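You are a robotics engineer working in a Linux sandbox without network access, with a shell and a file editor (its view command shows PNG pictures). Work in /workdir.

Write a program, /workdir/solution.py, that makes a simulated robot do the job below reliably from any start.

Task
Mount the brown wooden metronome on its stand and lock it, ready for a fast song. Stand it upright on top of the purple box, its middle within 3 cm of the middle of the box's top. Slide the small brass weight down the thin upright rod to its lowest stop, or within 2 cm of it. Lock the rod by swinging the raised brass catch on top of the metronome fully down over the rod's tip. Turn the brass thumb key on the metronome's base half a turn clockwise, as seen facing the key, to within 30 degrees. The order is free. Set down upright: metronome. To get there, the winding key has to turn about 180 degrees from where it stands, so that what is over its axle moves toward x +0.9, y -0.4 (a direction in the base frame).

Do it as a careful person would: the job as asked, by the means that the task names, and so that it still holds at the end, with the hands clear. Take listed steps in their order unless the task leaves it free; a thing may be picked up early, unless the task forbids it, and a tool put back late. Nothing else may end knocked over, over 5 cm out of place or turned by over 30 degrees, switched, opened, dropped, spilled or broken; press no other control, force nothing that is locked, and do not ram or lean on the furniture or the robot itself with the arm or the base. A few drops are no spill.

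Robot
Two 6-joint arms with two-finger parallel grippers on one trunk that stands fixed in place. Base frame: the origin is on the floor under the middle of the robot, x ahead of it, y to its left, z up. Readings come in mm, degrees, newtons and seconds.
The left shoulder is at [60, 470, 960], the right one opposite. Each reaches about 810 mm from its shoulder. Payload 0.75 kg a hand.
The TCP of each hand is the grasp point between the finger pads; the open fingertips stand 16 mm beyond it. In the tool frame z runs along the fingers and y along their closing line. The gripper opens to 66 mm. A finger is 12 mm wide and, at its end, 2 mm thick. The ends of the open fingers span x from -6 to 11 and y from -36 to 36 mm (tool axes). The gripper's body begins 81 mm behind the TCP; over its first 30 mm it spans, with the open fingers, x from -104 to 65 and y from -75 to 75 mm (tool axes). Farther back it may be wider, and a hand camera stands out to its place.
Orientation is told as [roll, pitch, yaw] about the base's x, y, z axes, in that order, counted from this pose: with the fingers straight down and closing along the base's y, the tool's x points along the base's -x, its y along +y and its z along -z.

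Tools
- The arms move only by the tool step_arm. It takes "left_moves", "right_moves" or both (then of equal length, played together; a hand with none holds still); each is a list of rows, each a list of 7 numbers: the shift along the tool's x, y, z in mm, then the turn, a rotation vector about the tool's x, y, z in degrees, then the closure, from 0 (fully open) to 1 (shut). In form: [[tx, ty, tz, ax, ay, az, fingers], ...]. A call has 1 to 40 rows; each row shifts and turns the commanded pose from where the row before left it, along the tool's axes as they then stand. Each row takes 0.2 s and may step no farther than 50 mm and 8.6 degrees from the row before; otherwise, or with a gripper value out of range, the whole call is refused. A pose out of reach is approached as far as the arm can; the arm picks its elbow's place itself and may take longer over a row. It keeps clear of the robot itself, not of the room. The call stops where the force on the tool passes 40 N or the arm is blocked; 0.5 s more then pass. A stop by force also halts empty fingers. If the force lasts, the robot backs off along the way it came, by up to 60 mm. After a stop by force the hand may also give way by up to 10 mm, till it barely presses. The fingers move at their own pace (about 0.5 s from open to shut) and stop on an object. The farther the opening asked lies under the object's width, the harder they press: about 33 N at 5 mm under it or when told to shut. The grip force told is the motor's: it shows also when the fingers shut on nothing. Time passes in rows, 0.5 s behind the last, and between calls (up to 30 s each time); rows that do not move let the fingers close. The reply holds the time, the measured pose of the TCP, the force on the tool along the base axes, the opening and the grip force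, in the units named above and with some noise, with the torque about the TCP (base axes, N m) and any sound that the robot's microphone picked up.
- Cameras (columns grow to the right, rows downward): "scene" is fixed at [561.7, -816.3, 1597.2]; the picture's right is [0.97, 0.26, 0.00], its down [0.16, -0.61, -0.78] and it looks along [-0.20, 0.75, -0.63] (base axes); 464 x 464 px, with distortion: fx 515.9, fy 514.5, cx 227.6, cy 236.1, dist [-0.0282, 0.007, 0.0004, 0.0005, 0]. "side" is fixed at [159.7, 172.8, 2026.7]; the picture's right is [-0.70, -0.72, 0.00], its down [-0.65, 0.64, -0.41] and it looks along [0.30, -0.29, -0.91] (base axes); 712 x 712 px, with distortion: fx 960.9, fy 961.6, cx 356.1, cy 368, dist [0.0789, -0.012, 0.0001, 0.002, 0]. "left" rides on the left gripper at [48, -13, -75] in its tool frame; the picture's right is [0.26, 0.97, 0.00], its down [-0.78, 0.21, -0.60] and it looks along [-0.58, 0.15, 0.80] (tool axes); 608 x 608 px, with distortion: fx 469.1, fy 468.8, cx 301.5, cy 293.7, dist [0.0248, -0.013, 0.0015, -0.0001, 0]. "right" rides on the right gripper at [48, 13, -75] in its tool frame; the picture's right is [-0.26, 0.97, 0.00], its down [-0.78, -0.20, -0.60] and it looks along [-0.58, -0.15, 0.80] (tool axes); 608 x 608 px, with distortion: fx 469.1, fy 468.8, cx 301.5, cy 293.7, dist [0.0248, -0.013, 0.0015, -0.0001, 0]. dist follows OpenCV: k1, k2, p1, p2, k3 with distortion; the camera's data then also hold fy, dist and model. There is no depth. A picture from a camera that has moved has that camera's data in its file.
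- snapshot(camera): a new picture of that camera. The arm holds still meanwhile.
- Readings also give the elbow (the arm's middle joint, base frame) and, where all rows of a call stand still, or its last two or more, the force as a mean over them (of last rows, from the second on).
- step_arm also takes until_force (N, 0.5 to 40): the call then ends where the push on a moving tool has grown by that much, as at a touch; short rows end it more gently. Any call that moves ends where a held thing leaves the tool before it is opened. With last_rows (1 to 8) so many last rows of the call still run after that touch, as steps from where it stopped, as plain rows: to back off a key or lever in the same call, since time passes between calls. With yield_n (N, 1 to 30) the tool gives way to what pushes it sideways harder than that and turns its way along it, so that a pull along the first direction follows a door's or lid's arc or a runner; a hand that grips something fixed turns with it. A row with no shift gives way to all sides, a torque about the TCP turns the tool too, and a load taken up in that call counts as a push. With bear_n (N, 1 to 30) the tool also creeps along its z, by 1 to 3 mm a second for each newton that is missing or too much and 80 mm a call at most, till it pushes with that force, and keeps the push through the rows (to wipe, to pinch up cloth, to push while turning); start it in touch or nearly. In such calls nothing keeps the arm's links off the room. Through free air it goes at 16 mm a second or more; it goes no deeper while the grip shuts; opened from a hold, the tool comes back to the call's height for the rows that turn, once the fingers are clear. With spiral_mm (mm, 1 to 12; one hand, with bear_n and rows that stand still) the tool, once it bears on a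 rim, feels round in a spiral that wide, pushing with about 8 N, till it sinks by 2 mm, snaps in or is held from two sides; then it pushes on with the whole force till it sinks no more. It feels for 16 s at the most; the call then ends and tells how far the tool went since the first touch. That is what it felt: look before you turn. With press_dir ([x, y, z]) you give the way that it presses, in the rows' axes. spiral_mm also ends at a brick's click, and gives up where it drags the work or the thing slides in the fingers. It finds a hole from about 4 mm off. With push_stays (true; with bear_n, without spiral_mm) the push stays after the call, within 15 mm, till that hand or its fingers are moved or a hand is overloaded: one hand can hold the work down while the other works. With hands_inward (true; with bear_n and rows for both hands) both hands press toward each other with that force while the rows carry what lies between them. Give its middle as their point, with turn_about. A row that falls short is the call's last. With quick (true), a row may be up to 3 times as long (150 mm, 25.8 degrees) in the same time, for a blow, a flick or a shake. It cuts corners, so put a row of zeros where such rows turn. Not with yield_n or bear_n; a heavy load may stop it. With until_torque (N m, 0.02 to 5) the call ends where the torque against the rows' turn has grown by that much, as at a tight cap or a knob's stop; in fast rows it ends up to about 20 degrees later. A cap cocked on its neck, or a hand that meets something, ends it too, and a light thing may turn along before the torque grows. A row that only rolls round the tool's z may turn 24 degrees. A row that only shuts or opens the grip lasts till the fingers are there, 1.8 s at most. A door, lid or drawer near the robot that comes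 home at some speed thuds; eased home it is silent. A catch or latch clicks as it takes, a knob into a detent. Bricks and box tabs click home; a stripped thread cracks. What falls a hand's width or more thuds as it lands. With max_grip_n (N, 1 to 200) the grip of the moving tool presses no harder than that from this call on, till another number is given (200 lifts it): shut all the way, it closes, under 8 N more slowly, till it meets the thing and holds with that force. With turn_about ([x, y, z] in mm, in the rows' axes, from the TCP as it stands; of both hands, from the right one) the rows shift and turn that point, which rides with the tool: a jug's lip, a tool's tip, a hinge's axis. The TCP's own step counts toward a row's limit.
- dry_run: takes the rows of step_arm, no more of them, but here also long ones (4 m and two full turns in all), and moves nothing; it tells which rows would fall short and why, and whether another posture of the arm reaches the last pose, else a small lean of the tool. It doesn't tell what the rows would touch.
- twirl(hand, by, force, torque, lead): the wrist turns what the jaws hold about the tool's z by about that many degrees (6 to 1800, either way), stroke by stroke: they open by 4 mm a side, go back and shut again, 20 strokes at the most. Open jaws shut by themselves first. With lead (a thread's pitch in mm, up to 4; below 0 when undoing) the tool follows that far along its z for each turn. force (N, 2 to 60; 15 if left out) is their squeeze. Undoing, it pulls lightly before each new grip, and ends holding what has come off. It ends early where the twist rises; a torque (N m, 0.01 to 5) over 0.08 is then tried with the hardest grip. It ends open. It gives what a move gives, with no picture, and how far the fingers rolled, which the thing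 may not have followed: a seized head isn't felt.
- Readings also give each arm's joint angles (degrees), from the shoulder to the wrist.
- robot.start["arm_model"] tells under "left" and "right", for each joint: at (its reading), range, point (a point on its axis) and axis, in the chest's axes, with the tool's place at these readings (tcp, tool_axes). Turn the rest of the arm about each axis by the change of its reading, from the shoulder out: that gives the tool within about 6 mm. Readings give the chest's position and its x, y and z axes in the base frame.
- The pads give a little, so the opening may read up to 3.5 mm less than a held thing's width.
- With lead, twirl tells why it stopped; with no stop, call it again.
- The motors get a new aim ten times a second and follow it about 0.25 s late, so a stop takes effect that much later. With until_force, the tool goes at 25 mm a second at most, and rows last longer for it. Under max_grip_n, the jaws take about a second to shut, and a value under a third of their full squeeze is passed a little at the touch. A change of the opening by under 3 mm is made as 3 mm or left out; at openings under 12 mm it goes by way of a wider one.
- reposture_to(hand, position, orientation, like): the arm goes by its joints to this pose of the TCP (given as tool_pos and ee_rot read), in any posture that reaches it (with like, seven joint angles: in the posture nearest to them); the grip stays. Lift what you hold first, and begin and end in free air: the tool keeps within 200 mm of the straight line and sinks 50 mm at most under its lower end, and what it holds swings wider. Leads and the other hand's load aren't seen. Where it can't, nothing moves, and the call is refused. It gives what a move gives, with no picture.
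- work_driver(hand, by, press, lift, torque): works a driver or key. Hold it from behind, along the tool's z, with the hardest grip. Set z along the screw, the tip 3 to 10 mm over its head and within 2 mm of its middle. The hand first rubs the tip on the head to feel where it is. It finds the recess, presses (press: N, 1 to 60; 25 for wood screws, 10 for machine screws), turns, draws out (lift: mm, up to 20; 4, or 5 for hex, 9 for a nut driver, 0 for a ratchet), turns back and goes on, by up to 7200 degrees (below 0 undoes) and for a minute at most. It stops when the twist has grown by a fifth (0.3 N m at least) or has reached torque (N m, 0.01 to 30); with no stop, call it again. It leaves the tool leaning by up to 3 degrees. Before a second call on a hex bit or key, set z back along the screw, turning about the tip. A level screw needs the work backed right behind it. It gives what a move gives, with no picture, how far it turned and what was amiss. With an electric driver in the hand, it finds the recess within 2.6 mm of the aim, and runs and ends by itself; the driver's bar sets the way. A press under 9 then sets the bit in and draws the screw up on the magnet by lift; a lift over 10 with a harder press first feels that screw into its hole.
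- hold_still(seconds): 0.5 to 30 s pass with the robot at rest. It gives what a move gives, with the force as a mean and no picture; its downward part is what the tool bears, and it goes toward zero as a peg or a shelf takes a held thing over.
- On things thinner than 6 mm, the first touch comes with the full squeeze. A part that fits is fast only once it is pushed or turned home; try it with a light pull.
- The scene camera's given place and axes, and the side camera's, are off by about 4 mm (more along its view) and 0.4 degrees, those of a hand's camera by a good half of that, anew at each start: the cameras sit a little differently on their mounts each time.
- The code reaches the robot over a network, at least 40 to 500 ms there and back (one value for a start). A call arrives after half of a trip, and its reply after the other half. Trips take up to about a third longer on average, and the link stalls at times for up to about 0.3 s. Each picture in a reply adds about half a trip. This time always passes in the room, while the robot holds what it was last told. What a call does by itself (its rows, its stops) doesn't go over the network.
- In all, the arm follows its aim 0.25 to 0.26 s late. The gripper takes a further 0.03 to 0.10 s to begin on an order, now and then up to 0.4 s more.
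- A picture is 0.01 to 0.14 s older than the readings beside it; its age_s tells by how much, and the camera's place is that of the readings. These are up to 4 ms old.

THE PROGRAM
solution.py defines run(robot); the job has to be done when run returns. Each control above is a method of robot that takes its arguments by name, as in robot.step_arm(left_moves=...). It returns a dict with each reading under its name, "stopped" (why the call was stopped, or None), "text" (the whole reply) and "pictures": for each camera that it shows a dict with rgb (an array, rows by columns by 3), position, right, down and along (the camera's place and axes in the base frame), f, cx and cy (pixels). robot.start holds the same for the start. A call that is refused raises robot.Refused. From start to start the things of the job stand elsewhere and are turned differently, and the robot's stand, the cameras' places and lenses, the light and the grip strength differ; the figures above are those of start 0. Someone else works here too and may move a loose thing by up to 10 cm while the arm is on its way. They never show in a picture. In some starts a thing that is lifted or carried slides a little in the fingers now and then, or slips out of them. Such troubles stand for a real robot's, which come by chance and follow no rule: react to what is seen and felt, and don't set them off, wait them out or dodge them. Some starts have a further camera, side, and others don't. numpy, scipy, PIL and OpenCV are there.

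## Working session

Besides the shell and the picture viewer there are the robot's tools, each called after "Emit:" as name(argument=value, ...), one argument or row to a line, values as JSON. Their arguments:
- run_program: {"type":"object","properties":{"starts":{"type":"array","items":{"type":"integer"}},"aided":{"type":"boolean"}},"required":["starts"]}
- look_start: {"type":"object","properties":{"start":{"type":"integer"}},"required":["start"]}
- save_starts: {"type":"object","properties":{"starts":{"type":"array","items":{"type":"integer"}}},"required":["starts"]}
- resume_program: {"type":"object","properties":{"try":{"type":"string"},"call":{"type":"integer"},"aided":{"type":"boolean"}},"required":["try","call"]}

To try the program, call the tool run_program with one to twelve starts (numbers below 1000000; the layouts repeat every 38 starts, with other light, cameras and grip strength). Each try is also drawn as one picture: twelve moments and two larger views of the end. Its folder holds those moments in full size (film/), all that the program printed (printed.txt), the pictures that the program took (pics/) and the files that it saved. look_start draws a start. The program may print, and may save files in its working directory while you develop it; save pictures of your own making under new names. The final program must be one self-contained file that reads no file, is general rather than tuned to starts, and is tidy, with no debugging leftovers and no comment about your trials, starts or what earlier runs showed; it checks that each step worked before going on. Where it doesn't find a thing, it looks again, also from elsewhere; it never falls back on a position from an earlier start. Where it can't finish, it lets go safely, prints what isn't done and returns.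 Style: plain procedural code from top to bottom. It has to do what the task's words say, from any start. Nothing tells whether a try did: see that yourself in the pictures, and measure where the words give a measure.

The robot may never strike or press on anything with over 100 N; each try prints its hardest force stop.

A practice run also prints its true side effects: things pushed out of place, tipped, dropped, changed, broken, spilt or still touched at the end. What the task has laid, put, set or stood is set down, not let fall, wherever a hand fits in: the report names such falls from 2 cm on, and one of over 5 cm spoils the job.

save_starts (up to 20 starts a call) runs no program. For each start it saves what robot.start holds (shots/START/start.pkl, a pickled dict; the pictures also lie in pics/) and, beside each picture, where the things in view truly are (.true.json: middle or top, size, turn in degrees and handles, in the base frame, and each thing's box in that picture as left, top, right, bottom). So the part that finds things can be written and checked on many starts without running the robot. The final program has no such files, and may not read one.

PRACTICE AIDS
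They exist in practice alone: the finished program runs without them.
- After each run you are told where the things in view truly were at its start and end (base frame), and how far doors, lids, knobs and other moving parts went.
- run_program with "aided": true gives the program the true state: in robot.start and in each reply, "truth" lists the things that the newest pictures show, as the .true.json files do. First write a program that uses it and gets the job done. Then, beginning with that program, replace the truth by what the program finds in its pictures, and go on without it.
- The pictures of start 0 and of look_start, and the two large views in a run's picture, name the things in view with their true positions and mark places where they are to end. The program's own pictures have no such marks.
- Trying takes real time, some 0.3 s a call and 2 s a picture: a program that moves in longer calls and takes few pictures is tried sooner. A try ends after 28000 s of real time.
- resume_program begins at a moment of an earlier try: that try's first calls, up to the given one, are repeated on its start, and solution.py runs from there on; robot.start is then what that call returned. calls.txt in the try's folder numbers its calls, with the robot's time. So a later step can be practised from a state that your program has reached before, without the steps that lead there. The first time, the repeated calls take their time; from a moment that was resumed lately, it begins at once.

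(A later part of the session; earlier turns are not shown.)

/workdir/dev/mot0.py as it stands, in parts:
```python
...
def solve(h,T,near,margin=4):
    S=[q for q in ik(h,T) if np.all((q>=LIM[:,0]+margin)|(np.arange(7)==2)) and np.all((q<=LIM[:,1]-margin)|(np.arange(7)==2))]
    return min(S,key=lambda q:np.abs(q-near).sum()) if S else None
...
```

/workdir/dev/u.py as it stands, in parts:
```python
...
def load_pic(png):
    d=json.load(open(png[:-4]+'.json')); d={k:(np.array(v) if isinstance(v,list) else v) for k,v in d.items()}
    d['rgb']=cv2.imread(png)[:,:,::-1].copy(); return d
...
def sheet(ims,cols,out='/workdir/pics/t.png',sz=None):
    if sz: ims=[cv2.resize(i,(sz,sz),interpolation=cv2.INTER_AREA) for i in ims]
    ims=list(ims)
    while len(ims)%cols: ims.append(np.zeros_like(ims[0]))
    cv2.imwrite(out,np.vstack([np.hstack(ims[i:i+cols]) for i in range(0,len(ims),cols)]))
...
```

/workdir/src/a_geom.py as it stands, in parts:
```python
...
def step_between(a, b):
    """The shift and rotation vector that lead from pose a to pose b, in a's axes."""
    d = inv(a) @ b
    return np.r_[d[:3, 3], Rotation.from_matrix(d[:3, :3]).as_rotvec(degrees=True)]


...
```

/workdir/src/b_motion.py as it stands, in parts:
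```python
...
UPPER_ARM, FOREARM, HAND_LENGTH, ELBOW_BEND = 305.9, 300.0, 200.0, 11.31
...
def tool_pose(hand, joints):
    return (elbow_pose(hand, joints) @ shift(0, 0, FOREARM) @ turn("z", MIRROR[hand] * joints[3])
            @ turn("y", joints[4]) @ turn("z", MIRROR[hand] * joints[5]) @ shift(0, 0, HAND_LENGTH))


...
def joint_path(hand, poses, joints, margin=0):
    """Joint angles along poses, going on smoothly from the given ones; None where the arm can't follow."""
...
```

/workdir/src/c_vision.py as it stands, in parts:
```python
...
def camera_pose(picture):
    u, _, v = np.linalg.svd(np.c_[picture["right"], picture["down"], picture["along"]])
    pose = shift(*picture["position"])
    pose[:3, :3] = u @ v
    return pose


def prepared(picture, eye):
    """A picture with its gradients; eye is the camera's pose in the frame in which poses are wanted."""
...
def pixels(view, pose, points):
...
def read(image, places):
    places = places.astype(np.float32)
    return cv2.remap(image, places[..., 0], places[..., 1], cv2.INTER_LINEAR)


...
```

Emit:
run_program(
  starts=[38,40,42,46,50,52,57,66,69,74],
  aided=true,
)

```text
start 38: the program ran to its end; ended at 155 s after 67 calls; force stops 0; side effects: none; picture: runs/012_start38/film.png
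truly, at the start (base frame, mm): metronome middle [545.0, -210.0, 993.0], turned -22.0 degrees; pedal box middle [467.0, 118.0, 912.0], turned 158.0 degrees; metronome weight middle [534.0, -236.0, 1033.0], slid to 45.0 (shut 0.0, open 90.0); metronome catch middle [539.0, -225.0, 1119.0], turned to 80.0 degrees (shut 0.0, open 80.0); winding key middle [545.0, -277.0, 910.0], turned to -0.0 degrees (shut 0.0, open 360.0); metronome pendulum middle [535.0, -235.0, 1018.0], turned to 0.0 degrees (shut -28.0, open 28.0)
truly, at the end (base frame, mm): metronome middle [466.0, 118.0, 1057.0], turned -22.0 degrees; pedal box middle [467.0, 118.0, 912.0], turned 158.0 degrees; metronome weight middle [456.0, 91.0, 1053.0], slid to -0.0 (shut 0.0, open 90.0); metronome catch middle [456.0, 93.0, 1164.0], turned to -0.0 degrees (shut 0.0, open 80.0); winding key middle [466.0, 50.0, 975.0], turned to 184.9 degrees (shut 0.0, open 360.0); metronome pendulum middle [457.0, 92.0, 1083.0], turned to 0.4 degrees (shut -28.0, open 28.0)
truly, parts that move: metronome weight slides from 0 (shut) to 90 (open) mm: 45 at the start, -0 to 45 on the way, -0 at the end; metronome catch turns from 0 (shut) to 80 (open) degrees: 80 at the start, -0 to 80 on the way, -0 at the end; winding key turns from 0 (shut) to 360 (open) degrees: -0 at the start, -0 to 184.9 on the way, 184.9 at the end; metronome pendulum turns from -28 (shut) to 28 (open) degrees: 0 at the start, -0.1 to 0.4 on the way, 0.4 at the end
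Done.

start 40: the program ran to its end; ended at 156 s after 67 calls; force stops 0; side effects: none; picture: runs/012_start40/film.png
truly, at the start (base frame, mm): metronome middle [459.0, 6.0, 993.0], turned -99.0 degrees; pedal box middle [625.0, -15.0, 912.0], turned 19.0 degrees; metronome weight middle [431.0, 10.0, 1033.0], slid to 45.0 (shut 0.0, open 90.0); metronome catch middle [443.0, 9.0, 1119.0], turned to 80.0 degrees (shut 0.0, open 80.0); winding key middle [394.0, -9.0, 910.0], turned to -0.0 degrees (shut 0.0, open 360.0)
truly, at the end (base frame, mm): metronome middle [625.0, -13.0, 1057.0], turned -115.0 degrees; pedal box middle [625.0, -15.0, 912.0], turned 19.0 degrees; metronome weight middle [600.0, -2.0, 1053.0], slid to -0.0 (shut 0.0, open 90.0); metronome catch middle [601.0, -2.0, 1164.0], turned to -0.0 degrees (shut 0.0, open 80.0); winding key middle [558.0, -9.0, 975.0], turned to 179.1 degrees (shut 0.0, open 360.0)
truly, parts that move: metronome weight slides from 0 (shut) to 90 (open) mm: 45 at the start, -0 to 45 on the way, -0 at the end; metronome catch turns from 0 (shut) to 80 (open) degrees: 80 at the start, -0 to 80 on the way, -0 at the end; winding key turns from 0 (shut) to 360 (open) degrees: -0 at the start, -0 to 179.1 on the way, 179.1 at the end; metronome pendulum turns from -28 (shut) to 28 (open) degrees: 0 at the start, -0.4 to 0.4 on the way, 0.4 at the end
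Done.

start 42: the program ran to its end; ended at 82 s after 45 calls; force stops 16, the hardest at 40 N; side effects: metronome is still touched; metronome does not stay where it was left; picture: runs/012_start42/film.png
truly, at the start (base frame, mm): metronome middle [396.0, -116.0, 993.0], turned -30.0 degrees; pedal box middle [571.0, 78.0, 912.0], turned -102.0 degrees; metronome weight middle [382.0, -140.0, 1033.0], slid to 45.0 (shut 0.0, open 90.0); metronome catch middle [388.0, -130.0, 1119.0], turned to 80.0 degrees (shut 0.0, open 80.0); winding key middle [386.0, -182.0, 910.0], turned to -0.0 degrees (shut 0.0, open 360.0); metronome pendulum middle [382.0, -139.0, 1018.0], turned to 0.0 degrees (shut -28.0, open 28.0)
truly, at the end (base frame, mm): metronome middle [400.0, -103.0, 1005.0], turned -31.0 degrees; pedal box middle [571.0, 78.0, 912.0], turned -102.0 degrees; metronome weight middle [387.0, -129.0, 1044.0], slid to 44.8 (shut 0.0, open 90.0); metronome catch middle [388.0, -129.0, 1111.0], turned to -0.0 degrees (shut 0.0, open 80.0); winding key middle [389.0, -168.0, 921.0], turned to 0.0 degrees (shut 0.0, open 360.0); metronome pendulum middle [388.0, -127.0, 1030.0], turned to 0.4 degrees (shut -28.0, open 28.0)
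truly, parts that move: metronome weight slides from 0 (shut) to 90 (open) mm: 45 at the start, 44.8 to 45 on the way, 44.8 at the end; metronome catch turns from 0 (shut) to 80 (open) degrees: 80 at the start, -0 to 80 on the way, -0 at the end; winding key turns from 0 (shut) to 360 (open) degrees: -0 at the start, -0 to -0 on the way, 0 at the end; metronome pendulum turns from -28 (shut) to 28 (open) degrees: 0 at the start, 0 to 0.4 on the way, 0.4 at the end
STUCK

start 46: the program ran to its end; ended at 189 s after 96 calls; force stops 0; side effects: none; picture: runs/012_start46/film.png
truly, at the start (base frame, mm): metronome middle [416.0, 1.0, 993.0], turned 65.0 degrees; pedal box middle [565.0, 62.0, 912.0], turned 167.0 degrees; metronome weight middle [441.0, -11.0, 1033.0], slid to 45.0 (shut 0.0, open 90.0); metronome catch middle [431.0, -6.0, 1119.0], turned to 80.0 degrees (shut 0.0, open 80.0); winding key middle [483.0, -3.0, 910.0], turned to -0.0 degrees (shut 0.0, open 360.0)
truly, at the end (base frame, mm): metronome middle [560.0, 64.0, 1057.0], turned -30.0 degrees; pedal box middle [565.0, 62.0, 912.0], turned 167.0 degrees; metronome weight middle [546.0, 40.0, 1053.0], slid to -0.0 (shut 0.0, open 90.0); metronome catch middle [547.0, 41.0, 1164.0], turned to -0.0 degrees (shut 0.0, open 80.0); winding key middle [550.0, -2.0, 975.0], turned to 173.0 degrees (shut 0.0, open 360.0); metronome pendulum middle [547.0, 41.0, 1083.0], turned to 0.4 degrees (shut -28.0, open 28.0)
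truly, parts that move: metronome weight slides from 0 (shut) to 90 (open) mm: 45 at the start, -0 to 45 on the way, -0 at the end; metronome catch turns from 0 (shut) to 80 (open) degrees: 80 at the start, -0 to 80 on the way, -0 at the end; winding key turns from 0 (shut) to 360 (open) degrees: -0 at the start, -3.3 to 173 on the way, 173 at the end; metronome pendulum turns from -28 (shut) to 28 (open) degrees: 0 at the start, -0.4 to 0.4 on the way, 0.4 at the end
Done.

start 50: the program ran to its end; ended at 148 s after 71 calls; force stops 16, the hardest at 40 N; side effects: metronome is still touched; picture: runs/012_start50/film.png
truly, at the start (base frame, mm): metronome middle [511.0, -174.0, 993.0], turned -108.0 degrees; pedal box middle [630.0, 183.0, 912.0], turned 5.0 degrees; metronome weight middle [484.0, -165.0, 1033.0], slid to 45.0 (shut 0.0, open 90.0); metronome catch middle [495.0, -169.0, 1119.0], turned to 80.0 degrees (shut 0.0, open 80.0); winding key middle [444.0, -178.0, 910.0], turned to -0.0 degrees (shut 0.0, open 360.0); metronome pendulum middle [485.0, -166.0, 1018.0], turned to 0.0 degrees (shut -28.0, open 28.0)
truly, at the end (base frame, mm): metronome middle [563.0, -33.0, 1034.0], turned -125.0 degrees; pedal box middle [630.0, 183.0, 912.0], turned 5.0 degrees; metronome weight middle [540.0, -17.0, 1074.0], slid to 44.7 (shut 0.0, open 90.0); metronome catch middle [540.0, -18.0, 1140.0], turned to -0.0 degrees (shut 0.0, open 80.0); winding key middle [498.0, -17.0, 951.0], turned to -0.0 degrees (shut 0.0, open 360.0); metronome pendulum middle [541.0, -17.0, 1059.0], turned to -0.1 degrees (shut -28.0, open 28.0); teaspoon middle [860.0, 160.0, 887.0], turned -80.0 degrees; ink pad middle [920.0, -80.0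, 888.0], turned 0.0 degrees
truly, parts that move: metronome weight slides from 0 (shut) to 90 (open) mm: 45 at the start, 44.7 to 45 on the way, 44.7 at the end; metronome catch turns from 0 (shut) to 80 (open) degrees: 80 at the start, -0 to 80 on the way, -0 at the end; winding key turns from 0 (shut) to 360 (open) degrees: -0 at the start, -0 to -0 on the way, -0 at the end; metronome pendulum turns from -28 (shut) to 28 (open) degrees: 0 at the start, -0.4 to 0.4 on the way, -0.1 at the end
The carry step did not work; looking again.
STUCK

start 52: the program ran to its end; ended at 128 s after 63 calls; force stops 16, the hardest at 40 N; side effects: metronome is still touched; picture: runs/012_start52/film.png
truly, at the start (base frame, mm): metronome middle [557.0, -126.0, 993.0], turned 42.0 degrees; pedal box middle [485.0, 183.0, 912.0], turned 140.0 degrees; metronome weight middle [576.0, -147.0, 1033.0], slid to 45.0 (shut 0.0, open 90.0); metronome catch middle [568.0, -138.0, 1119.0], turned to 80.0 degrees (shut 0.0, open 80.0); winding key middle [617.0, -155.0, 910.0], turned to -0.0 degrees (shut 0.0, open 360.0); metronome pendulum middle [575.0, -146.0, 1018.0], turned to 0.0 degrees (shut -28.0, open 28.0)
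truly, at the end (base frame, mm): metronome middle [544.0, -48.0, 997.0], turned 107.0 degrees; pedal box middle [485.0, 183.0, 912.0], turned 140.0 degrees; metronome weight middle [572.0, -39.0, 1035.0], slid to 43.7 (shut 0.0, open 90.0); metronome catch middle [572.0, -39.0, 1103.0], turned to -0.0 degrees (shut 0.0, open 80.0); winding key middle [595.0, -7.0, 913.0], turned to -0.0 degrees (shut 0.0, open 360.0); metronome pendulum middle [570.0, -40.0, 1022.0], turned to 0.2 degrees (shut -28.0, open 28.0); teaspoon middle [860.0, 160.0, 887.0], turned -80.0 degrees; ink pad middle [920.0, -80.0, 888.0], turned 0.0 degrees
truly, parts that move: metronome weight slides from 0 (shut) to 90 (open) mm: 45 at the start, 43.7 to 45 on the way, 43.7 at the end; metronome catch turns from 0 (shut) to 80 (open) degrees: 80 at the start, -0 to 80 on the way, -0 at the end; winding key turns from 0 (shut) to 360 (open) degrees: -0 at the start, -0 to -0 on the way, -0 at the end; metronome pendulum turns from -28 (shut) to 28 (open) degrees: 0 at the start, -0.4 to 0.4 on the way, 0.2 at the end
STUCK

start 57: the program ran to its end; ended at 289 s after 146 calls; force stops 0; side effects: none; picture: runs/012_start57/film.png
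truly, at the start (base frame, mm): metronome middle [402.0, -68.0, 993.0], turned 57.0 degrees; pedal box middle [703.0, 112.0, 912.0], turned -66.0 degrees; metronome weight middle [425.0, -83.0, 1033.0], slid to 45.0 (shut 0.0, open 90.0); metronome catch middle [416.0, -77.0, 1119.0], turned to 80.0 degrees (shut 0.0, open 80.0); winding key middle [468.0, -82.0, 910.0], turned to -0.0 degrees (shut 0.0, open 360.0); metronome pendulum middle [425.0, -83.0, 1018.0], turned to -0.0 degrees (shut -28.0, open 28.0)
truly, at the end (base frame, mm): metronome middle [698.0, 112.0, 1057.0], turned -135.0 degrees; pedal box middle [703.0, 112.0, 912.0], turned -66.0 degrees; metronome weight middle [678.0, 131.0, 1053.0], slid to -0.0 (shut 0.0, open 90.0); metronome catch middle [679.0, 131.0, 1164.0], turned to -0.0 degrees (shut 0.0, open 80.0); winding key middle [636.0, 138.0, 975.0], turned to 173.5 degrees (shut 0.0, open 360.0)
truly, parts that move: metronome weight slides from 0 (shut) to 90 (open) mm: 45 at the start, -0 to 45 on the way, -0 at the end; metronome catch turns from 0 (shut) to 80 (open) degrees: 80 at the start, -0 to 80 on the way, -0 at the end; winding key turns from 0 (shut) to 360 (open) degrees: -0 at the start, -3 to 173.5 on the way, 173.5 at the end; metronome pendulum turns from -28 (shut) to 28 (open) degrees: -0 at the start, -0.3 to 0.4 on the way, 0.4 at the end
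Done.

start 66: the program ran to its end; ended at 193 s after 89 calls; force stops 0; side effects: none; picture: runs/012_start66/film.png
truly, at the start (base frame, mm): metronome middle [373.0, 37.0, 993.0], turned -137.0 degrees; pedal box middle [677.0, 83.0, 912.0], turned 167.0 degrees; metronome weight middle [354.0, 58.0, 1033.0], slid to 45.0 (shut 0.0, open 90.0); metronome catch middle [362.0, 49.0, 1119.0], turned to 80.0 degrees (shut 0.0, open 80.0); winding key middle [312.0, 66.0, 910.0], turned to -0.0 degrees (shut 0.0, open 360.0); metronome pendulum middle [355.0, 57.0, 1018.0], turned to 0.0 degrees (shut -28.0, open 28.0)
truly, at the end (base frame, mm): metronome middle [683.0, 87.0, 1057.0], turned -111.0 degrees; pedal box middle [677.0, 83.0, 912.0], turned 167.0 degrees; metronome weight middle [657.0, 97.0, 1053.0], slid to -0.0 (shut 0.0, open 90.0); metronome catch middle [658.0, 97.0, 1164.0], turned to -0.0 degrees (shut 0.0, open 80.0); winding key middle [616.0, 86.0, 975.0], turned to 174.3 degrees (shut 0.0, open 360.0)
truly, parts that move: metronome weight slides from 0 (shut) to 90 (open) mm: 45 at the start, -0 to 45 on the way, -0 at the end; metronome catch turns from 0 (shut) to 80 (open) degrees: 80 at the start, -0 to 80 on the way, -0 at the end; winding key turns from 0 (shut) to 360 (open) degrees: -0 at the start, -2.6 to 174.3 on the way, 174.3 at the end; metronome pendulum turns from -28 (shut) to 28 (open) degrees: 0 at the start, -0.4 to 0.4 on the way, 0.4 at the end
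Done.

start 69: the program ran to its end; ended at 150 s after 78 calls; force stops 8, the hardest at 40 N; side effects: metronome is still touched; metronome does not stay where it was left; picture: runs/012_start69/film.png
truly, at the start (base frame, mm): metronome middle [505.0, -20.0, 993.0], turned 25.0 degrees; pedal box middle [550.0, 382.0, 912.0], turned -178.0 degrees; metronome weight middle [517.0, -45.0, 1033.0], slid to 45.0 (shut 0.0, open 90.0); metronome catch middle [512.0, -35.0, 1119.0], turned to 80.0 degrees (shut 0.0, open 80.0); winding key middle [554.0, -66.0, 910.0], turned to -0.0 degrees (shut 0.0, open 360.0)
truly, at the end (base frame, mm): metronome middle [508.0, -24.0, 998.0], turned 12.0 degrees; pedal box middle [550.0, 382.0, 912.0], turned -178.0 degrees; metronome weight middle [514.0, -51.0, 1039.0], slid to 44.8 (shut 0.0, open 90.0); metronome catch middle [515.0, -48.0, 1106.0], turned to -0.0 degrees (shut 0.0, open 80.0); winding key middle [545.0, -82.0, 917.0], turned to -0.0 degrees (shut 0.0, open 360.0); metronome pendulum middle [514.0, -50.0, 1025.0], turned to 0.1 degrees (shut -28.0, open 28.0)
truly, parts that move: metronome weight slides from 0 (shut) to 90 (open) mm: 45 at the start, 44.8 to 45 on the way, 44.8 at the end; metronome catch turns from 0 (shut) to 80 (open) degrees: 80 at the start, -0 to 80 on the way, -0 at the end; winding key turns from 0 (shut) to 360 (open) degrees: -0 at the start, -0 to -0 on the way, -0 at the end; metronome pendulum turns from -28 (shut) to 28 (open) degrees: 0 at the start, 0 to 0.3 on the way, 0.1 at the end
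STUCK

start 74: the program ran to its end; ended at 270 s after 115 calls; force stops 0; side effects: none; picture: runs/012_start74/film.png
truly, at the start (base frame, mm): metronome middle [433.0, -51.0, 993.0], turned 37.0 degrees; pedal box middle [649.0, 123.0, 912.0], turned 97.0 degrees; metronome weight middle [450.0, -73.0, 1033.0], slid to 45.0 (shut 0.0, open 90.0); metronome catch middle [443.0, -64.0, 1119.0], turned to 80.0 degrees (shut 0.0, open 80.0); winding key middle [490.0, -86.0, 910.0], turned to -0.0 degrees (shut 0.0, open 360.0); metronome pendulum middle [449.0, -73.0, 1018.0], turned to 0.0 degrees (shut -28.0, open 28.0)
truly, at the end (base frame, mm): metronome middle [651.0, 126.0, 1057.0], turned -95.0 degrees; pedal box middle [649.0, 123.0, 912.0], turned 97.0 degrees; metronome weight middle [624.0, 128.0, 1053.0], slid to -0.0 (shut 0.0, open 90.0); metronome catch middle [625.0, 128.0, 1164.0], turned to -0.0 degrees (shut 0.0, open 80.0); winding key middle [587.0, 107.0, 975.0], turned to 175.0 degrees (shut 0.0, open 360.0)
truly, parts that move: metronome weight slides from 0 (shut) to 90 (open) mm: 45 at the start, -0 to 45 on the way, -0 at the end; metronome catch turns from 0 (shut) to 80 (open) degrees: 80 at the start, -0 to 80 on the way, -0 at the end; winding key turns from 0 (shut) to 360 (open) degrees: -0 at the start, -4.3 to 175 on the way, 175 at the end; metronome pendulum turns from -28 (shut) to 28 (open) degrees: 0 at the start, -0.4 to 0.4 on the way, 0.4 at the end
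Done.
```

```bash
cd /workdir/dev && cat > t21.py <<'EOF'
exec(open('u.py').read())
np.set_printoptions(suppress=True,linewidth=200,precision=2)
def jac(hand,q):
    T=tool_pose(hand,q); J=[]
    for d in 0.01*np.eye(6):
        s=step_between(T,tool_pose(hand,q+d)); J.append(np.r_[T[:3,:3]@s[:3]/1000/math.radians(0.01),T[:3,:3]@s[3:]/0.01])
    return np.array(J).T
def load_moves(pat):
    M=[]
    for f in sorted(glob.glob('/workdir/runs/'+pat+'/moves.pkl')):
        for m in pickle.load(open(f,'rb')):
            m['run']=f.split('/')[-2]; q=m['read']; m['tau']=jac(m['hand'],q).T@np.r_[m['force'],m['torque']]
            c=joint_path(m['hand'],[m['aim']],q,-20); m['lag']=c[0]-q if c else None
            M.append(m)
    return M
if len(sys.argv)>1:
  M=load_moves(sys.argv[1])
  for m in M:
    if m['lag'] is None: continue
    if (m['load'] or len(sys.argv)>2):
        print(m['run'][-2:],m['n'],m['hand'][0],m['who'][-3][:6],'ok' if m['ok'] else 'ST','q',m['read'].round().astype(int),'s',m['side'].round().astype(int),'lag',m['lag'].round(1),'tau',m['tau'].round(1),round(norm(m['force'])))
EOF
python t21.py '012*' | sed 's/\[ */[/g; s/  */ /g' | awk '!($5=="ST" && c[$1]++>1)' | head -90
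```

```text
38 25 r rise ok q [8 14 97 -86 -61 71] s [1 -1 -1 -1 1 1] lag [0.1 -3.1 -1.3 0.5 0.1 0.1] tau [0. 6.9 5.2 -2.2 0.7 0.1] 14
38 26 r convey ok q [49 31 57 -119 -24 122] s [1 1 -1 -1 1 1] lag [0. -0.9 -1.6 -0.1 0.3 0.4] tau [2. 0.6 4.7 -0.4 -3.2 0.1] 26
38 29 r press ok q [49 31 63 -104 -21 106] s [-1 1 1 1 1 -1] lag [-0.4 -1. 0.4 0.6 0. -0.4] tau [0.1 -1.1 -3.4 0.3 1. -0.1] 16
38 30 r press ok q [49 31 64 -100 -21 101] s [-1 1 1 1 1 -1] lag [-0.4 -0.1 0.9 -0.3 -0.1 0. ] tau [-0.2 -5. -6.2 0.7 1. -0.2] 19
40 25 l rise ok q [65 23 76 87 -58 -77] s [-1 -1 -1 1 1 -1] lag [-0.2 -3.6 -1. -1.1 0.1 0.3] tau [1.3 8. 4.4 1.7 1.2 -0.1] 13
40 26 l convey ok q [46 42 46 98 -23 -95] s [-1 1 -1 1 1 -1] lag [-0.2 -1. -1.6 0. 0.3 -0.5] tau [-1.6 -1.9 1.2 0.3 -1.9 0.1] 20
40 29 l press ok q [46 41 53 83 -23 -79] s [0 0 1 -1 -1 1] lag [-0. -2.6 -0.5 0.1 -0.2 -0.5] tau [1.7 6.4 0.5 0.3 1.8 0.2] 28
40 30 l press ok q [46 41 53 79 -24 -76] s [1 1 1 -1 -1 1] lag [0. 0.1 0.1 0.5 -0.1 -0.5] tau [-0.2 -4. -2.9 -0.5 -0.2 0.1] 5
42 29 l rise ok q [68 36 49 -44 53 49] s [-1 1 -1 1 1 -1] lag [-0.1 -1.2 -0.8 -0.6 -0.2 0.5] tau [-3.2 4.7 7.7 0.9 5.4 -0.1] 32
42 30 l convey ST q [67 36 50 -42 53 47] s [0 0 0 0 0 0] lag [0. 0. 0. 0. 0. 0.] tau [0.4 0.1 -1.1 -0. -1. 0. ] 7
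42 31 l convey ST q [67 36 49 -43 52 47] s [0 0 0 0 0 0] lag [0. 0. 0. 0. 0. 0.] tau [-0.4 2.3 2.3 0.6 1.3 0. ] 6
46 28 l rise ok q [62 14 71 -37 48 53] s [-1 1 -1 1 1 -1] lag [0. -1.1 -0.9 -0.6 -0.2 -0.2] tau [-1.1 2.8 5.8 0.8 3.5 0. ] 19
46 29 l convey ok q [35 27 51 57 74 -63] s [-1 1 -1 1 1 -1] lag [-0.2 -1.1 -0.6 1.5 -0.1 -0.8] tau [5.1 3.9 7.1 -1.8 6. -0. ] 33
46 30 l press ok q [35 25 72 66 63 -80] s [-1 1 1 1 -1 -1] lag [0.2 -0.8 0.9 0. -0.6 -0.8] tau [-2.7 -3.7 -4.7 1.5 -2.1 0.1] 15
46 31 l press ok q [35 24 73 66 62 -81] s [1 1 1 -1 -1 -1] lag [0.5 0. 0.9 -1.7 -0.2 -1.1] tau [-1.6 -5.9 -4.9 2.4 -0.9 0.4] 13
46 49 l rise ok q [67 22 59 -48 68 68] s [-1 1 -1 1 1 -1] lag [0.2 -0.8 -1.2 -0.9 0. 0.1] tau [-3.5 4.2 7.9 1.6 5.5 -0.1] 30
46 50 l convey ok q [41 22 60 -14 40 24] s [-1 1 -1 1 -1 -1] lag [-0. -1.1 -1.3 0.2 -0.4 -0.4] tau [0.1 4.6 8.6 0.4 5.4 -0.1] 29
46 53 l press ok q [41 20 67 -17 33 27] s [-1 -1 1 -1 -1 1] lag [0.2 -3. 0.8 -0.3 -0.4 0.2] tau [0.9 0.1 -5.4 -0. -3.5 0.1] 27
46 54 l press ok q [41 20 68 -18 31 28] s [1 1 1 -1 -1 1] lag [0.6 -0.2 1.3 -0.1 0.2 0.2] tau [-0.9 -8.5 -9.3 -0.7 -3.8 0.1] 23
50 25 r rise ok q [16 13 86 58 57 -77] s [1 -1 -1 -1 1 1] lag [0. -3.2 -1.1 0.9 0.3 -0. ] tau [0. 7.6 5.9 -2. 0.3 0. ] 15
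50 26 r convey ok q [34 27 61 32 41 -36] s [1 1 -1 -1 1 1] lag [0.1 -0.9 -1.7 0.1 0.2 0.6] tau [1.5 5. 8.9 -0.9 5.1 0.1] 31
50 27 r press ok q [34 26 70 40 32 -45] s [1 1 1 1 -1 -1] lag [0. -0.6 0.5 0.1 -0. 0. ] tau [-0.5 -5.3 -5.4 0.5 -2.1 -0.1] 12
50 28 r press ok q [34 26 71 42 31 -47] s [-1 1 1 1 -1 -1] lag [0. -0.1 0.7 -0.5 0.1 0.3] tau [-1.8 -6.4 -8.5 0.9 -3.3 -0.1] 24
50 55 l rise ok q [48 34 52 -28 29 36] s [-1 1 -1 1 1 -1] lag [0. -1.5 -0.5 -0.2 -0.6 -0.1] tau [-2.6 3.2 7.2 0.4 4.5 0.1] 34
50 56 l convey ST q [46 34 55 -22 28 30] s [0 0 0 0 0 0] lag [0. 0. 0. 0. 0. 0.] tau [-2. 4.9 7.6 0.4 4.2 0.2] 28
50 57 l convey ST q [46 34 53 -23 28 30] s [0 0 0 0 0 0] lag [0. 0. 0. 0. 0. 0.] tau [-2.4 3.9 7.5 0.4 4.3 0.2] 32
52 25 r rise ok q [35 13 107 -18 -32 16] s [0 -1 -1 -1 1 1] lag [-0. -3.4 -1.3 -0.2 -0.1 0.1] tau [-0.3 9.2 6.8 -0.3 2.8 0.1] 16
52 26 r convey ok q [23 44 53 -93 -81 86] s [0 1 -1 -1 -1 1] lag [0.1 -1.2 -0.7 1. -0. 0.1] tau [5.2 1.1 3.9 -2.1 -4.8 0. ] 29
52 27 r press ok q [23 45 58 -90 -81 80] s [0 1 1 1 1 -1] lag [0.1 -1. 0. 0. -0. 0.3] tau [-2.3 -1. -2.4 1.1 2. -0.1] 15
52 28 r press ok q [23 45 58 -90 -81 79] s [-1 1 1 -1 -1 -1] lag [-0.1 -0.6 0.4 -0.3 -0.3 -0.2] tau [2.7 -3.4 -0.6 0.5 -1.7 -0.1] 11
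52 47 l rise ok q [38 42 42 55 46 -62] s [1 1 -1 -1 1 1] lag [0. -1.5 -0.5 0.6 -0.5 -0.2] tau [4.7 3.1 6.3 -0.7 5.4 0.1] 35
52 48 l convey ST q [39 41 49 54 42 -61] s [0 0 0 0 0 0] lag [0. 0. 0. 0. 0. 0.] tau [3.9 2.3 5.6 -0.9 4.3 -0.1] 29
52 49 l convey ST q [39 41 49 55 41 -62] s [0 0 0 0 0 0] lag [0. 0. 0. 0. 0. 0.] tau [0.6 -0.3 -0.1 -0.2 -0.2 -0.2] 2
57 29 l rise ok q [68 23 78 -71 36 79] s [-1 -1 -1 1 1 -1] lag [0.1 -3.8 -1.3 -0.2 0.2 -0.6] tau [-0.9 9.4 6.7 1.5 0.4 -0.1] 15
57 30 l convey ok q [73 30 65 -70 56 82] s [1 1 -1 1 1 1] lag [0.3 -0.9 -1.3 -0.7 0.5 0.1] tau [-4.6 2.5 6.7 1.8 4.6 -0.1] 29
57 31 l press ok q [73 31 69 -75 55 88] s [1 1 1 -1 -1 1] lag [0. -0.8 0.6 0.3 -0.4 -0.1] tau [3.5 -4.6 -6.4 -1.9 -2.8 0.2] 21
57 32 l press ok q [73 31 70 -76 55 89] s [-1 1 1 1 -1 1] lag [-0.2 -0.4 1. 0.9 -0.6 0.3] tau [3.7 -6.6 -7.1 -2.4 -2.3 0. ] 21
57 52 l rise ok q [39 38 67 93 71 -105] s [1 -1 -1 -1 -1 1] lag [0.1 -4.2 -0.9 0.9 0.1 -0. ] tau [0.9 8.3 5.3 -2.7 -0.4 0.1] 15
57 53 l convey ok q [39 37 67 94 71 -105] s [-1 -1 1 1 1 -1] lag [0.2 -4.1 0.2 1.4 0.4 -0.3] tau [-5.9 7.5 -0.2 0.1 -6.2 -0. ] 31
57 54 l press ok q [40 38 71 97 72 -110] s [-1 1 1 1 1 -1] lag [-0. 0.2 -0.5 0.5 0.4 0. ] tau [-0.2 -3. -2.5 1.1 -0.8 -0. ] 8
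57 55 l press ok q [40 38 71 97 72 -111] s [-1 1 1 -1 1 -1] lag [-0.1 0.8 -0. -1. 0.2 -0.8] tau [-0.4 -6.5 -4.2 2.2 -0. 0.2] 13
57 76 r rise ok q [71 26 67 -60 87 85] s [0 -1 -1 1 1 -1] lag [0.1 -3.2 -1.1 -0.8 0.1 0.2] tau [-0. 7. 4.6 2.5 -0.2 0. ] 15
57 77 r convey ok q [34 21 74 55 57 -79] s [-1 1 -1 1 1 -1] lag [-0.3 -0.1 -2. 1.3 0.4 -0.3] tau [3.7 2.7 7.1 -1.8 4.4 -0. ] 26
57 78 r press ok q [33 22 77 59 55 -83] s [-1 1 1 1 -1 -1] lag [-0.1 -0.1 0.7 0.8 -0.4 -1.2] tau [0.5 -3.9 -2.2 0.8 0. -0. ] 7
57 79 r press ok q [33 22 78 61 54 -85] s [1 1 1 1 -1 -1] lag [0.4 0.2 0.9 -0.4 -0.3 -0.9] tau [-2.8 -6.9 -7.3 2.1 -2.1 0. ] 19
57 100 l rise ok q [34 39 65 -85 -65 75] s [1 -1 -1 -1 1 1] lag [0. -4.2 -0.9 0.6 0.1 0.1] tau [0.4 9.1 5.7 -2.6 0.3 0. ] 15
57 101 l convey ok q [23 40 50 -92 -23 92] s [-1 1 -1 -1 1 1] lag [0.1 -0.8 -1.7 -0.5 0.5 0.8] tau [2.9 -1.6 2.5 -0.3 -2.6 0.1] 28
57 104 l press ok q [23 39 56 -79 -23 77] s [1 -1 1 1 -1 -1] lag [0.1 -2.8 0.1 0.6 -0.6 -0.2] tau [-2.3 6.5 0.5 -0.2 2.5 -0.2] 28
57 105 l press ok q [23 39 57 -74 -24 73] s [1 1 1 1 -1 -1] lag [0.2 0.4 0.2 -1. -0.3 1. ] tau [-1.3 -4.1 -5.3 0.9 1. -0. ] 21
66 25 l rise ok q [55 2 93 -7 33 15] s [-1 -1 -1 1 1 -1] lag [-0.1 -3.2 -1.3 0.6 -0.1 -0.7] tau [-0.8 7.9 6. 0.1 1.7 0.1] 15
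66 26 l convey ok q [45 21 54 -7 54 15] s [-1 1 -1 -1 1 0] lag [-0.2 -0.8 -1.5 0.1 0. -0.2] tau [-0.9 5.6 9.3 0.2 5.9 0. ] 32
66 27 l press ok q [44 19 76 -10 35 20] s [-1 1 1 -1 -1 1] lag [-0.1 -0.4 0.3 -0.3 -0.3 0.3] tau [0.7 -4.2 -3.5 -0.2 -1.1 -0.1] 8
66 28 l press ok q [45 18 77 -12 32 22] s [0 1 1 -1 -1 1] lag [-0.1 -0.1 0.6 0.5 0.6 -0.1] tau [1.2 -6.3 -6.4 -0.3 -2.7 -0.1] 14
66 46 l rise ok q [46 10 96 45 -24 -39] s [-1 -1 -1 1 1 -1] lag [-0.1 -3.5 -1.3 -0.1 -0.3 -0.3] tau [0.6 8.3 5.8 0.6 2.1 0. ] 13
66 47 l convey ok q [36 35 57 86 -21 -81] s [-1 1 -1 1 -1 -1] lag [-0.1 -1.2 -1.4 0.2 -0.2 -0.9] tau [-1.4 -2. 2. 0.4 -1.2 0.1] 23
66 50 l press ok q [36 35 62 70 -23 -64] s [-1 1 1 -1 -1 1] lag [-0.2 -1. 0.8 0.4 -0.2 -0.4] tau [1.2 -1.4 -4.3 -0.5 1.2 0.2] 23
66 51 l press ok q [36 35 63 66 -23 -60] s [-1 1 1 -1 1 1] lag [-0.2 -0.5 0.8 1. 0.6 -0.8] tau [0.3 -3.5 -4.6 -0.6 -0.4 0.1] 16
69 27 l rise ok q [41 24 77 61 26 -66] s [1 -1 -1 -1 1 1] lag [-0. -3.7 -1.1 0.9 -0. -0.3] tau [0.6 8.9 6.1 -0.8 0.7 0.1] 14
69 28 l convey ok q [36 30 67 67 46 -76] s [-1 1 -1 1 1 -1] lag [-0.2 -1. -1.4 0.6 0.2 0.4] tau [3.7 2.3 6. -1.6 3.6 -0.1] 25
69 29 l press ok q [36 31 71 72 44 -82] s [1 1 1 1 -1 -1] lag [0.3 -0.6 -0.1 -0.3 -0.1 0.7] tau [-2.3 -3.8 -4.2 1. -1.3 -0.1] 12
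69 30 l press ok q [36 31 71 74 44 -84] s [1 1 1 1 -1 -1] lag [0.3 -0.2 0.3 -0.7 -0.3 0.4] tau [-3.3 -5.5 -6.1 1.6 -1.8 -0.1] 17
69 49 r rise ok q [26 45 54 94 78 -100] s [1 -1 -1 -1 -1 1] lag [0.2 -4.1 -1.1 0.9 -0.1 0. ] tau [-0.5 8.2 4.8 -2.5 -0. 0. ] 14
69 50 r convey ok q [26 45 54 94 78 -100] s [1 -1 0 1 1 1] lag [0.1 -4.1 -0.5 1.5 0.1 -0. ] tau [-0. 7.2 4.1 -2.6 -0.8 -0.1] 12
69 51 r press ok q [25 46 56 96 78 -104] s [0 1 1 1 1 -1] lag [0.3 -0.5 0.5 0.3 -0.3 -0.5] tau [-2.3 -3.7 -2.9 1.7 -1.4 0.1] 11
69 52 r press ok q [25 46 56 97 78 -104] s [1 1 1 -1 -1 -1] lag [0.4 -0.1 1. -1. -0.7 -1.4] tau [-5.1 -5.6 -4.9 3.1 -2.7 0.3] 21
69 69 r rise ok q [25 46 52 94 78 -100] s [1 -1 -1 -1 -1 1] lag [0.2 -4.9 -0.8 1. -0.1 0.1] tau [-1.3 10.4 5.3 -2.9 -1.2 -0. ] 17
69 70 r rise ok q [25 46 51 94 78 -98] s [1 -1 -1 1 -1 1] lag [0.1 -5.1 -0.5 1.7 -0.1 -0.4] tau [-4.3 10.6 3.9 -2.3 -4.3 -0. ] 24
69 71 r convey ST q [25 46 52 93 78 -99] s [0 0 0 0 0 0] lag [0. 0. 0. 0. 0. 0.] tau [4.8 1.4 3.5 -2.1 4.7 -0. ] 26
69 72 r convey ST q [25 46 52 94 78 -100] s [0 0 0 0 0 0] lag [0. 0. 0. 0. 0. 0.] tau [1.9 0.7 1. -0.6 1.2 0. ] 6
74 27 l rise ok q [54 24 64 2 43 -2] s [-1 1 -1 0 1 1] lag [0.1 -1. -1.7 -0.1 -0.2 0.2] tau [0.4 5.8 8.7 0.1 4.6 0.1] 26
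74 28 l convey ok q [54 26 62 16 45 -22] s [1 1 -1 1 1 -1] lag [0.2 -0.7 -2. 0.1 0.4 0.2] tau [1.6 5.2 9.2 -0.5 5.3 -0.1] 30
74 29 l press ok q [54 25 67 17 40 -23] s [0 -1 1 1 -1 -1] lag [-0.2 -3.1 -0. 0. -0.4 -0. ] tau [-0.8 1.8 -4.5 0.2 -3.5 0. ] 28
74 30 l press ok q [54 25 68 18 38 -24] s [0 1 1 1 -1 -1] lag [-0. -0.1 0.7 -0.2 -0.1 -0.1] tau [-0.7 -8.4 -8.2 0.5 -3.2 -0.1] 19
74 50 r rise ok q [33 26 62 46 86 -82] s [1 0 -1 -1 1 1] lag [0.1 -2.7 0.1 0.8 -0.3 -0.3] tau [2. 5.3 6. -1.8 2.6 -0. ] 20
74 51 r convey ok q [67 19 73 -51 74 79] s [1 1 -1 -1 1 1] lag [0.3 -1. -0.7 -1.3 0.2 0.7] tau [-3.6 3.3 7.2 2. 4.3 0. ] 26
74 52 r press ok q [68 18 77 -55 71 82] s [1 1 1 -1 -1 1] lag [-0. 0.2 1.1 1. -0.8 1.3] tau [2.4 -8.8 -8.5 -3.2 -1.8 -0.2] 25
74 53 r press ok q [68 18 78 -55 70 83] s [-1 1 1 1 -1 1] lag [-0.5 1.2 1. 1.9 -0.5 1.8] tau [1.6 -9. -5.9 -2.7 -0. -0.4] 19
74 73 l rise ok q [78 44 57 -93 75 100] s [-1 -1 -1 1 -1 -1] lag [-0.2 -4. -1.1 -0.8 -0.2 -0.2] tau [0.1 8. 4.6 2.5 -0.3 0. ] 14
74 74 l convey ok q [42 32 64 -99 39 99] s [-1 1 -1 0 -1 -1] lag [-0.3 -1.2 -1.2 -0.2 -0.3 -0.2] tau [-3.2 1.5 5.1 1.4 3. -0.1] 27
74 77 l press ok q [41 33 68 -107 40 109] s [-1 1 1 -1 1 1] lag [-0.1 -0.7 0.4 0.3 0.3 -0. ] tau [3.1 -2.4 -5.3 -1.5 -2.3 0.1] 24
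74 78 l press ok q [41 33 69 -109 41 111] s [1 1 1 -1 1 1] lag [0.1 -0.3 0.6 1.1 -0. 0.1] tau [2.5 -3.4 -6.2 -2. -1.7 0. ] 25
```

```bash
cd /workdir/dev && cat > t22.py <<'EOF'
a=sys_argv=__import__('sys').argv; pat=a[1]; del a[1:]
exec(open('t21.py').read())
M=[m for m in load_moves(pat) if m['ok'] and m['lag'] is not None and m['who'][-3] not in('press',) and m['who'][-2]!='turn_key' and m['who'][-1]=='follow' and (abs(m['side'])>.99).all()]
print(len(M), sum(m['load']>0 for m in M))
def cols(m,hyp):
    J=jac(m['hand'],m['read'])
    if hyp[0]=='full':
        W=np.diag([1,1,1]+[hyp[2]]*3); A=(W@J).T
        return (W@np.linalg.solve(A.T@A+hyp[1]**2*np.eye(6),A.T))[:3]
    if hyp[0]=='lin':
        A=J[:3].T; return np.linalg.solve(A.T@A+hyp[1]**2*np.eye(3),A.T)
def lever(q): return np.array([0,UPPER_ARM*math.sin(math.radians(q[1]+ELBOW_BEND))+FOREARM*math.sin(math.radians(q[1]+q[2])),FOREARM*math.sin(math.radians(q[1]+q[2])),0,0,0])/1000
for hyp in [('full',0,1),('full',.01,1),('full',.03,1),('full',.05,1),('full',.1,1),('full',.03,.3),('full',.03,.1),('full',.03,3),('lin',0),('lin',.03),('lin',.06)]:
    X=[];Y=[]
    for m in M:
        C=cols(m,hyp); s=m['side']; L=lever(m['read'])
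        X.append(np.c_[C*s,(C*s*L)[:,1:3],C[:,1:3],(C*L)[:,1:3],np.array([0,0,1.])*(m['load']>0)]); Y.append(m['force'])
    X=np.vstack(X);Y=np.hstack(Y); w=np.linalg.lstsq(X,Y,rcond=None)[0]; print(hyp,round(np.std(Y),1),round(np.std(Y-X@w),2),w.round(1))
EOF
python t22.py '012*'
```

```text
244 19
('full', 0, 1) 9.6 1.62 [-0.3 -1.5 -2.6  0.1 -0.3  0.  -2.6  2.  -0.1  0.8  2.  -2.2 -4.2]
('full', 0.01, 1) 9.6 1.58 [-0.3 -1.4 -2.5  0.  -0.3  0.  -2.8  1.9 -0.1  0.8  1.8 -2.1 -4.2]
('full', 0.03, 1) 9.6 1.43 [-0.3 -1.1 -2.3 -0.1 -0.3  0.  -3.8  0.8  0.2  0.6  1.2 -1.4 -4.8]
('full', 0.05, 1) 9.6 1.39 [-0.3 -0.7 -2.  -0.2 -0.3  0.  -5.1 -0.9  0.5  0.4  0.6 -0.4 -5.5]
('full', 0.1, 1) 9.6 1.9 [-0.3 -0.1 -1.1 -0.7 -0.4 -0.  -7.9 -6.8  1.1 -0.1 -0.3  2.3 -7.3]
('full', 0.03, 0.3) 9.6 1.43 [-0.3 -1.1 -2.2 -0.1 -0.3  0.  -3.9  0.3  0.2  0.6  1.3 -1.3 -4.8]
('full', 0.03, 0.1) 9.6 1.58 [-0.2 -0.9 -1.4 -0.4 -0.3  0.1 -4.5 -3.5  0.1  0.4  1.7 -0.5 -5.5]
('full', 0.03, 3) 9.6 1.43 [-0.3 -1.1 -2.3 -0.1 -0.3  0.  -3.8  0.8  0.2  0.6  1.2 -1.4 -4.8]
('lin', 0) 9.6 3.74 [ 2.00e-01 -5.00e-01  2.00e+00 -5.00e-01  3.00e-01  4.37e+10 -5.60e+00 -2.00e+01 -8.00e-01 -5.00e-01  3.90e+00  2.60e+00 -7.80e+00]
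('lin', 0.03) 9.6 3.72 [ 2.00e-01 -3.00e-01  2.10e+00 -5.00e-01  3.00e-01  4.45e+10 -6.10e+00 -2.06e+01 -7.00e-01 -6.00e-01  3.70e+00  2.70e+00 -7.80e+00]
('lin', 0.06) 9.6 3.66 [ 2.00e-01  0.00e+00  2.40e+00 -5.00e-01  2.00e-01  4.66e+10 -7.30e+00 -2.23e+01 -5.00e-01 -6.00e-01  3.10e+00  3.00e+00 -7.80e+00]
```

```bash
cd /workdir/dev && cat > t23.py <<'EOF'
a=__import__('sys').argv; pat=a[1]; del a[1:]
exec(open('t21.py').read())
def felt(hand,q,s,load):
    A=jac(hand,q).T; C=np.linalg.solve(A.T@A+.035**2*np.eye(6),A.T)[:3]
    lever=(UPPER_ARM*math.sin(math.radians(q[1]+ELBOW_BEND))+FOREARM*math.sin(math.radians(q[1]+q[2])))/1000
    return C@(-s*np.array([.3,1.1+3.9*lever,2.2,.15,.3,0])+np.array([0,.2+1.2*lever,.2,0,0,0]))+np.array([0,0,-load])
out=[]
for m in load_moves(pat):
    if m['who'][-1]!='follow' or 'press' in m['who'] or m['who'][-2]=='turn_key': continue
    path=joint_path(m['hand'],m['poses'],m['before'],-20)
    if path is None or len(path)<3: continue
    path=np.array(path[:-1]); 
    if not m['ok']:
        k=norm(path-m['read'],axis=1).argmin(); path=path[:k+4]
    d=np.diff(path,axis=0)
    if len(d)==0: continue
    F=[felt(m['hand'],q,np.clip(x/.1,-1,1),m['load']) for q,x in zip(path[:-1]/2+path[1:]/2,d)]; k=int(np.argmax(norm(F,axis=1)))
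    out.append((norm(F[k]),m['ok'],m['load']>0,m['run'][-6:],m['n'],m['who'][-3],path[k].round(),d[k].round(1),k,len(d)))
out.sort(key=lambda o:-o[0]); seen={}
for o in out:
    key=(o[3],o[1],o[2]); seen[key]=seen.get(key,0)+1
    if (o[0]>29 and seen[key]<3) or (not o[1] and seen[key]<5): print(round(o[0]),'ok' if o[1] else 'STOP','L' if o[2] else 'u',*o[3:])
EOF
python t23.py '012*' | sed 's/\[ */[/g; s/  */ /g; s/\. / /g'
```

```text
36 ok L tart52 47 rise [38 41 43 57 45 -64.] [-0 0.2 -1.6 -1.2 0.8 1.7] 3 4
33 STOP L tart42 31 convey [67 31 47 -44 52 48.] [-1.1 -1.1 2.5 2.1 -0.1 -2.4] 0 3
33 STOP L tart42 33 convey [67 31 48 -43 52 47.] [-1.1 -1.1 1.9 0.9 -0.1 -2 ] 0 3
33 STOP L tart42 36 rise [67 31 49 -44 52 48.] [0.4 -1.1 3.3 -0.9 -0.7 0.9] 0 1
33 STOP L tart42 40 rise [67 31 49 -44 52 47.] [0 -0.7 2.6 -0.7 -0.9 1.3] 0 2
33 STOP L tart69 77 rise [25 41 53 94 78 -100.] [-0.4 -0.4 0.3 1.4 0.5 0.1] 0 1
33 STOP L tart69 75 rise [25 41 53 95 78 -100.] [-0.1 -0.4 0.3 0.3 0.2 0.1] 0 1
32 STOP L tart52 55 rise [39 36 49 55 41 -62.] [-0.2 -0.7 1 0.1 0.1 0.1] 0 3
32 ok L tart42 29 rise [68 35 50 -45 51 50.] [-0 0.1 -1.4 0.8 1 -1.2] 1 2
32 STOP L tart52 57 rise [38 35 49 55 41 -62.] [-0.1 -0.7 1.3 -0 0.1 0.1] 0 3
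32 STOP L tart52 61 rise [38 35 49 56 41 -62.] [-0.1 -0.7 1.5 -0 0.1 0.1] 0 3
31 STOP L tart52 59 rise [39 35 49 55 40 -62.] [-0.1 -0.7 1.3 -0 0.6 0.1] 0 3
31 STOP L tart50 63 rise [46 30 52 -22 28 29.] [-0 -0.7 2.2 -0.9 -1.3 0.7] 0 3
31 ok L tart50 55 rise [48 31 53 -30 27 38.] [0 2 -1.6 1.7 1.2 -1.9] 4 5
31 STOP L tart50 62 rise [46 30 52 -23 28 29.] [-0 -0.7 2.2 -0.2 -0.8 0.7] 0 3
31 STOP L tart50 67 rise [46 30 52 -22 27 29.] [0.2 -0.6 1.9 -1 -0.1 0.6] 0 2
31 STOP L tart50 71 rise [46 29 52 -23 28 30.] [0.3 -0.7 2.4 -1.6 -1.5 1.2] 0 1
31 ok L tart46 29 convey [36 22 56 57 68 -62.] [-0.9 3.6 -5.8 1.7 5.9 -1.7] 13 14
31 ok L tart66 26 convey [45 18 58 -6 52 15.] [-0.8 2.3 -4.9 -0.1 2.6 0 ] 10 11
30 ok u tart69 55 withdraw [24 42 58 96 79 -105.] [-1 -0.8 0.8 -0.9 0.8 0.2] 0 17
30 ok u tart52 31 withdraw [22 42 59 -90 -82 79.] [-0.8 -0.4 0.3 -0.4 -0.8 0.3] 0 19
29 ok L tart74 74 convey [76 38 59 -95 74 102.] [-1.2 -1.1 2 -0.9 -1.1 1 ] 0 26
20 STOP L tart69 78 rise [25 41 54 95 78 -100.] [-0.4 -0.4 0 0.3 0.5 0.1] 0 1
20 STOP L tart69 76 rise [25 41 54 94 78 -100.] [-0.4 -0.4 0 1.4 0.5 0.1] 0 1
```

```bash
cd /workdir/dev && cat > t24.py <<'EOF'
exec(open('u.py').read())
ims=[]
xs,ys=np.meshgrid(np.arange(900,100,-4.),np.arange(450,-450,-4.),indexing='ij'); P=np.stack([xs,ys,np.full_like(xs,880)],-1)
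for s in [0,1,2,3,6,9,12,13,14,16,17,19,22,27,29,31,32,33,35,37]:
    p=load_pic(f'/workdir/shots/{s}/pics/000_scene.png'); v=prepared(p,camera_pose(p))
    im=read(v['rgb'],pixels(v,np.eye(4),P)); im=np.ascontiguousarray((255*(np.clip(im,0,255)[:,:,::-1]/255)**.7).astype(np.uint8))
    for x in (300,400): cv2.line(im,(0,(900-x)//4),(225,(900-x)//4),(0,255,0),1)
    cv2.putText(im,str(s),(3,14),0,.5,(255,255,255),1); ims.append(im)
sheet(ims,5)
EOF
python t24.py
```

```text
(no output)
```

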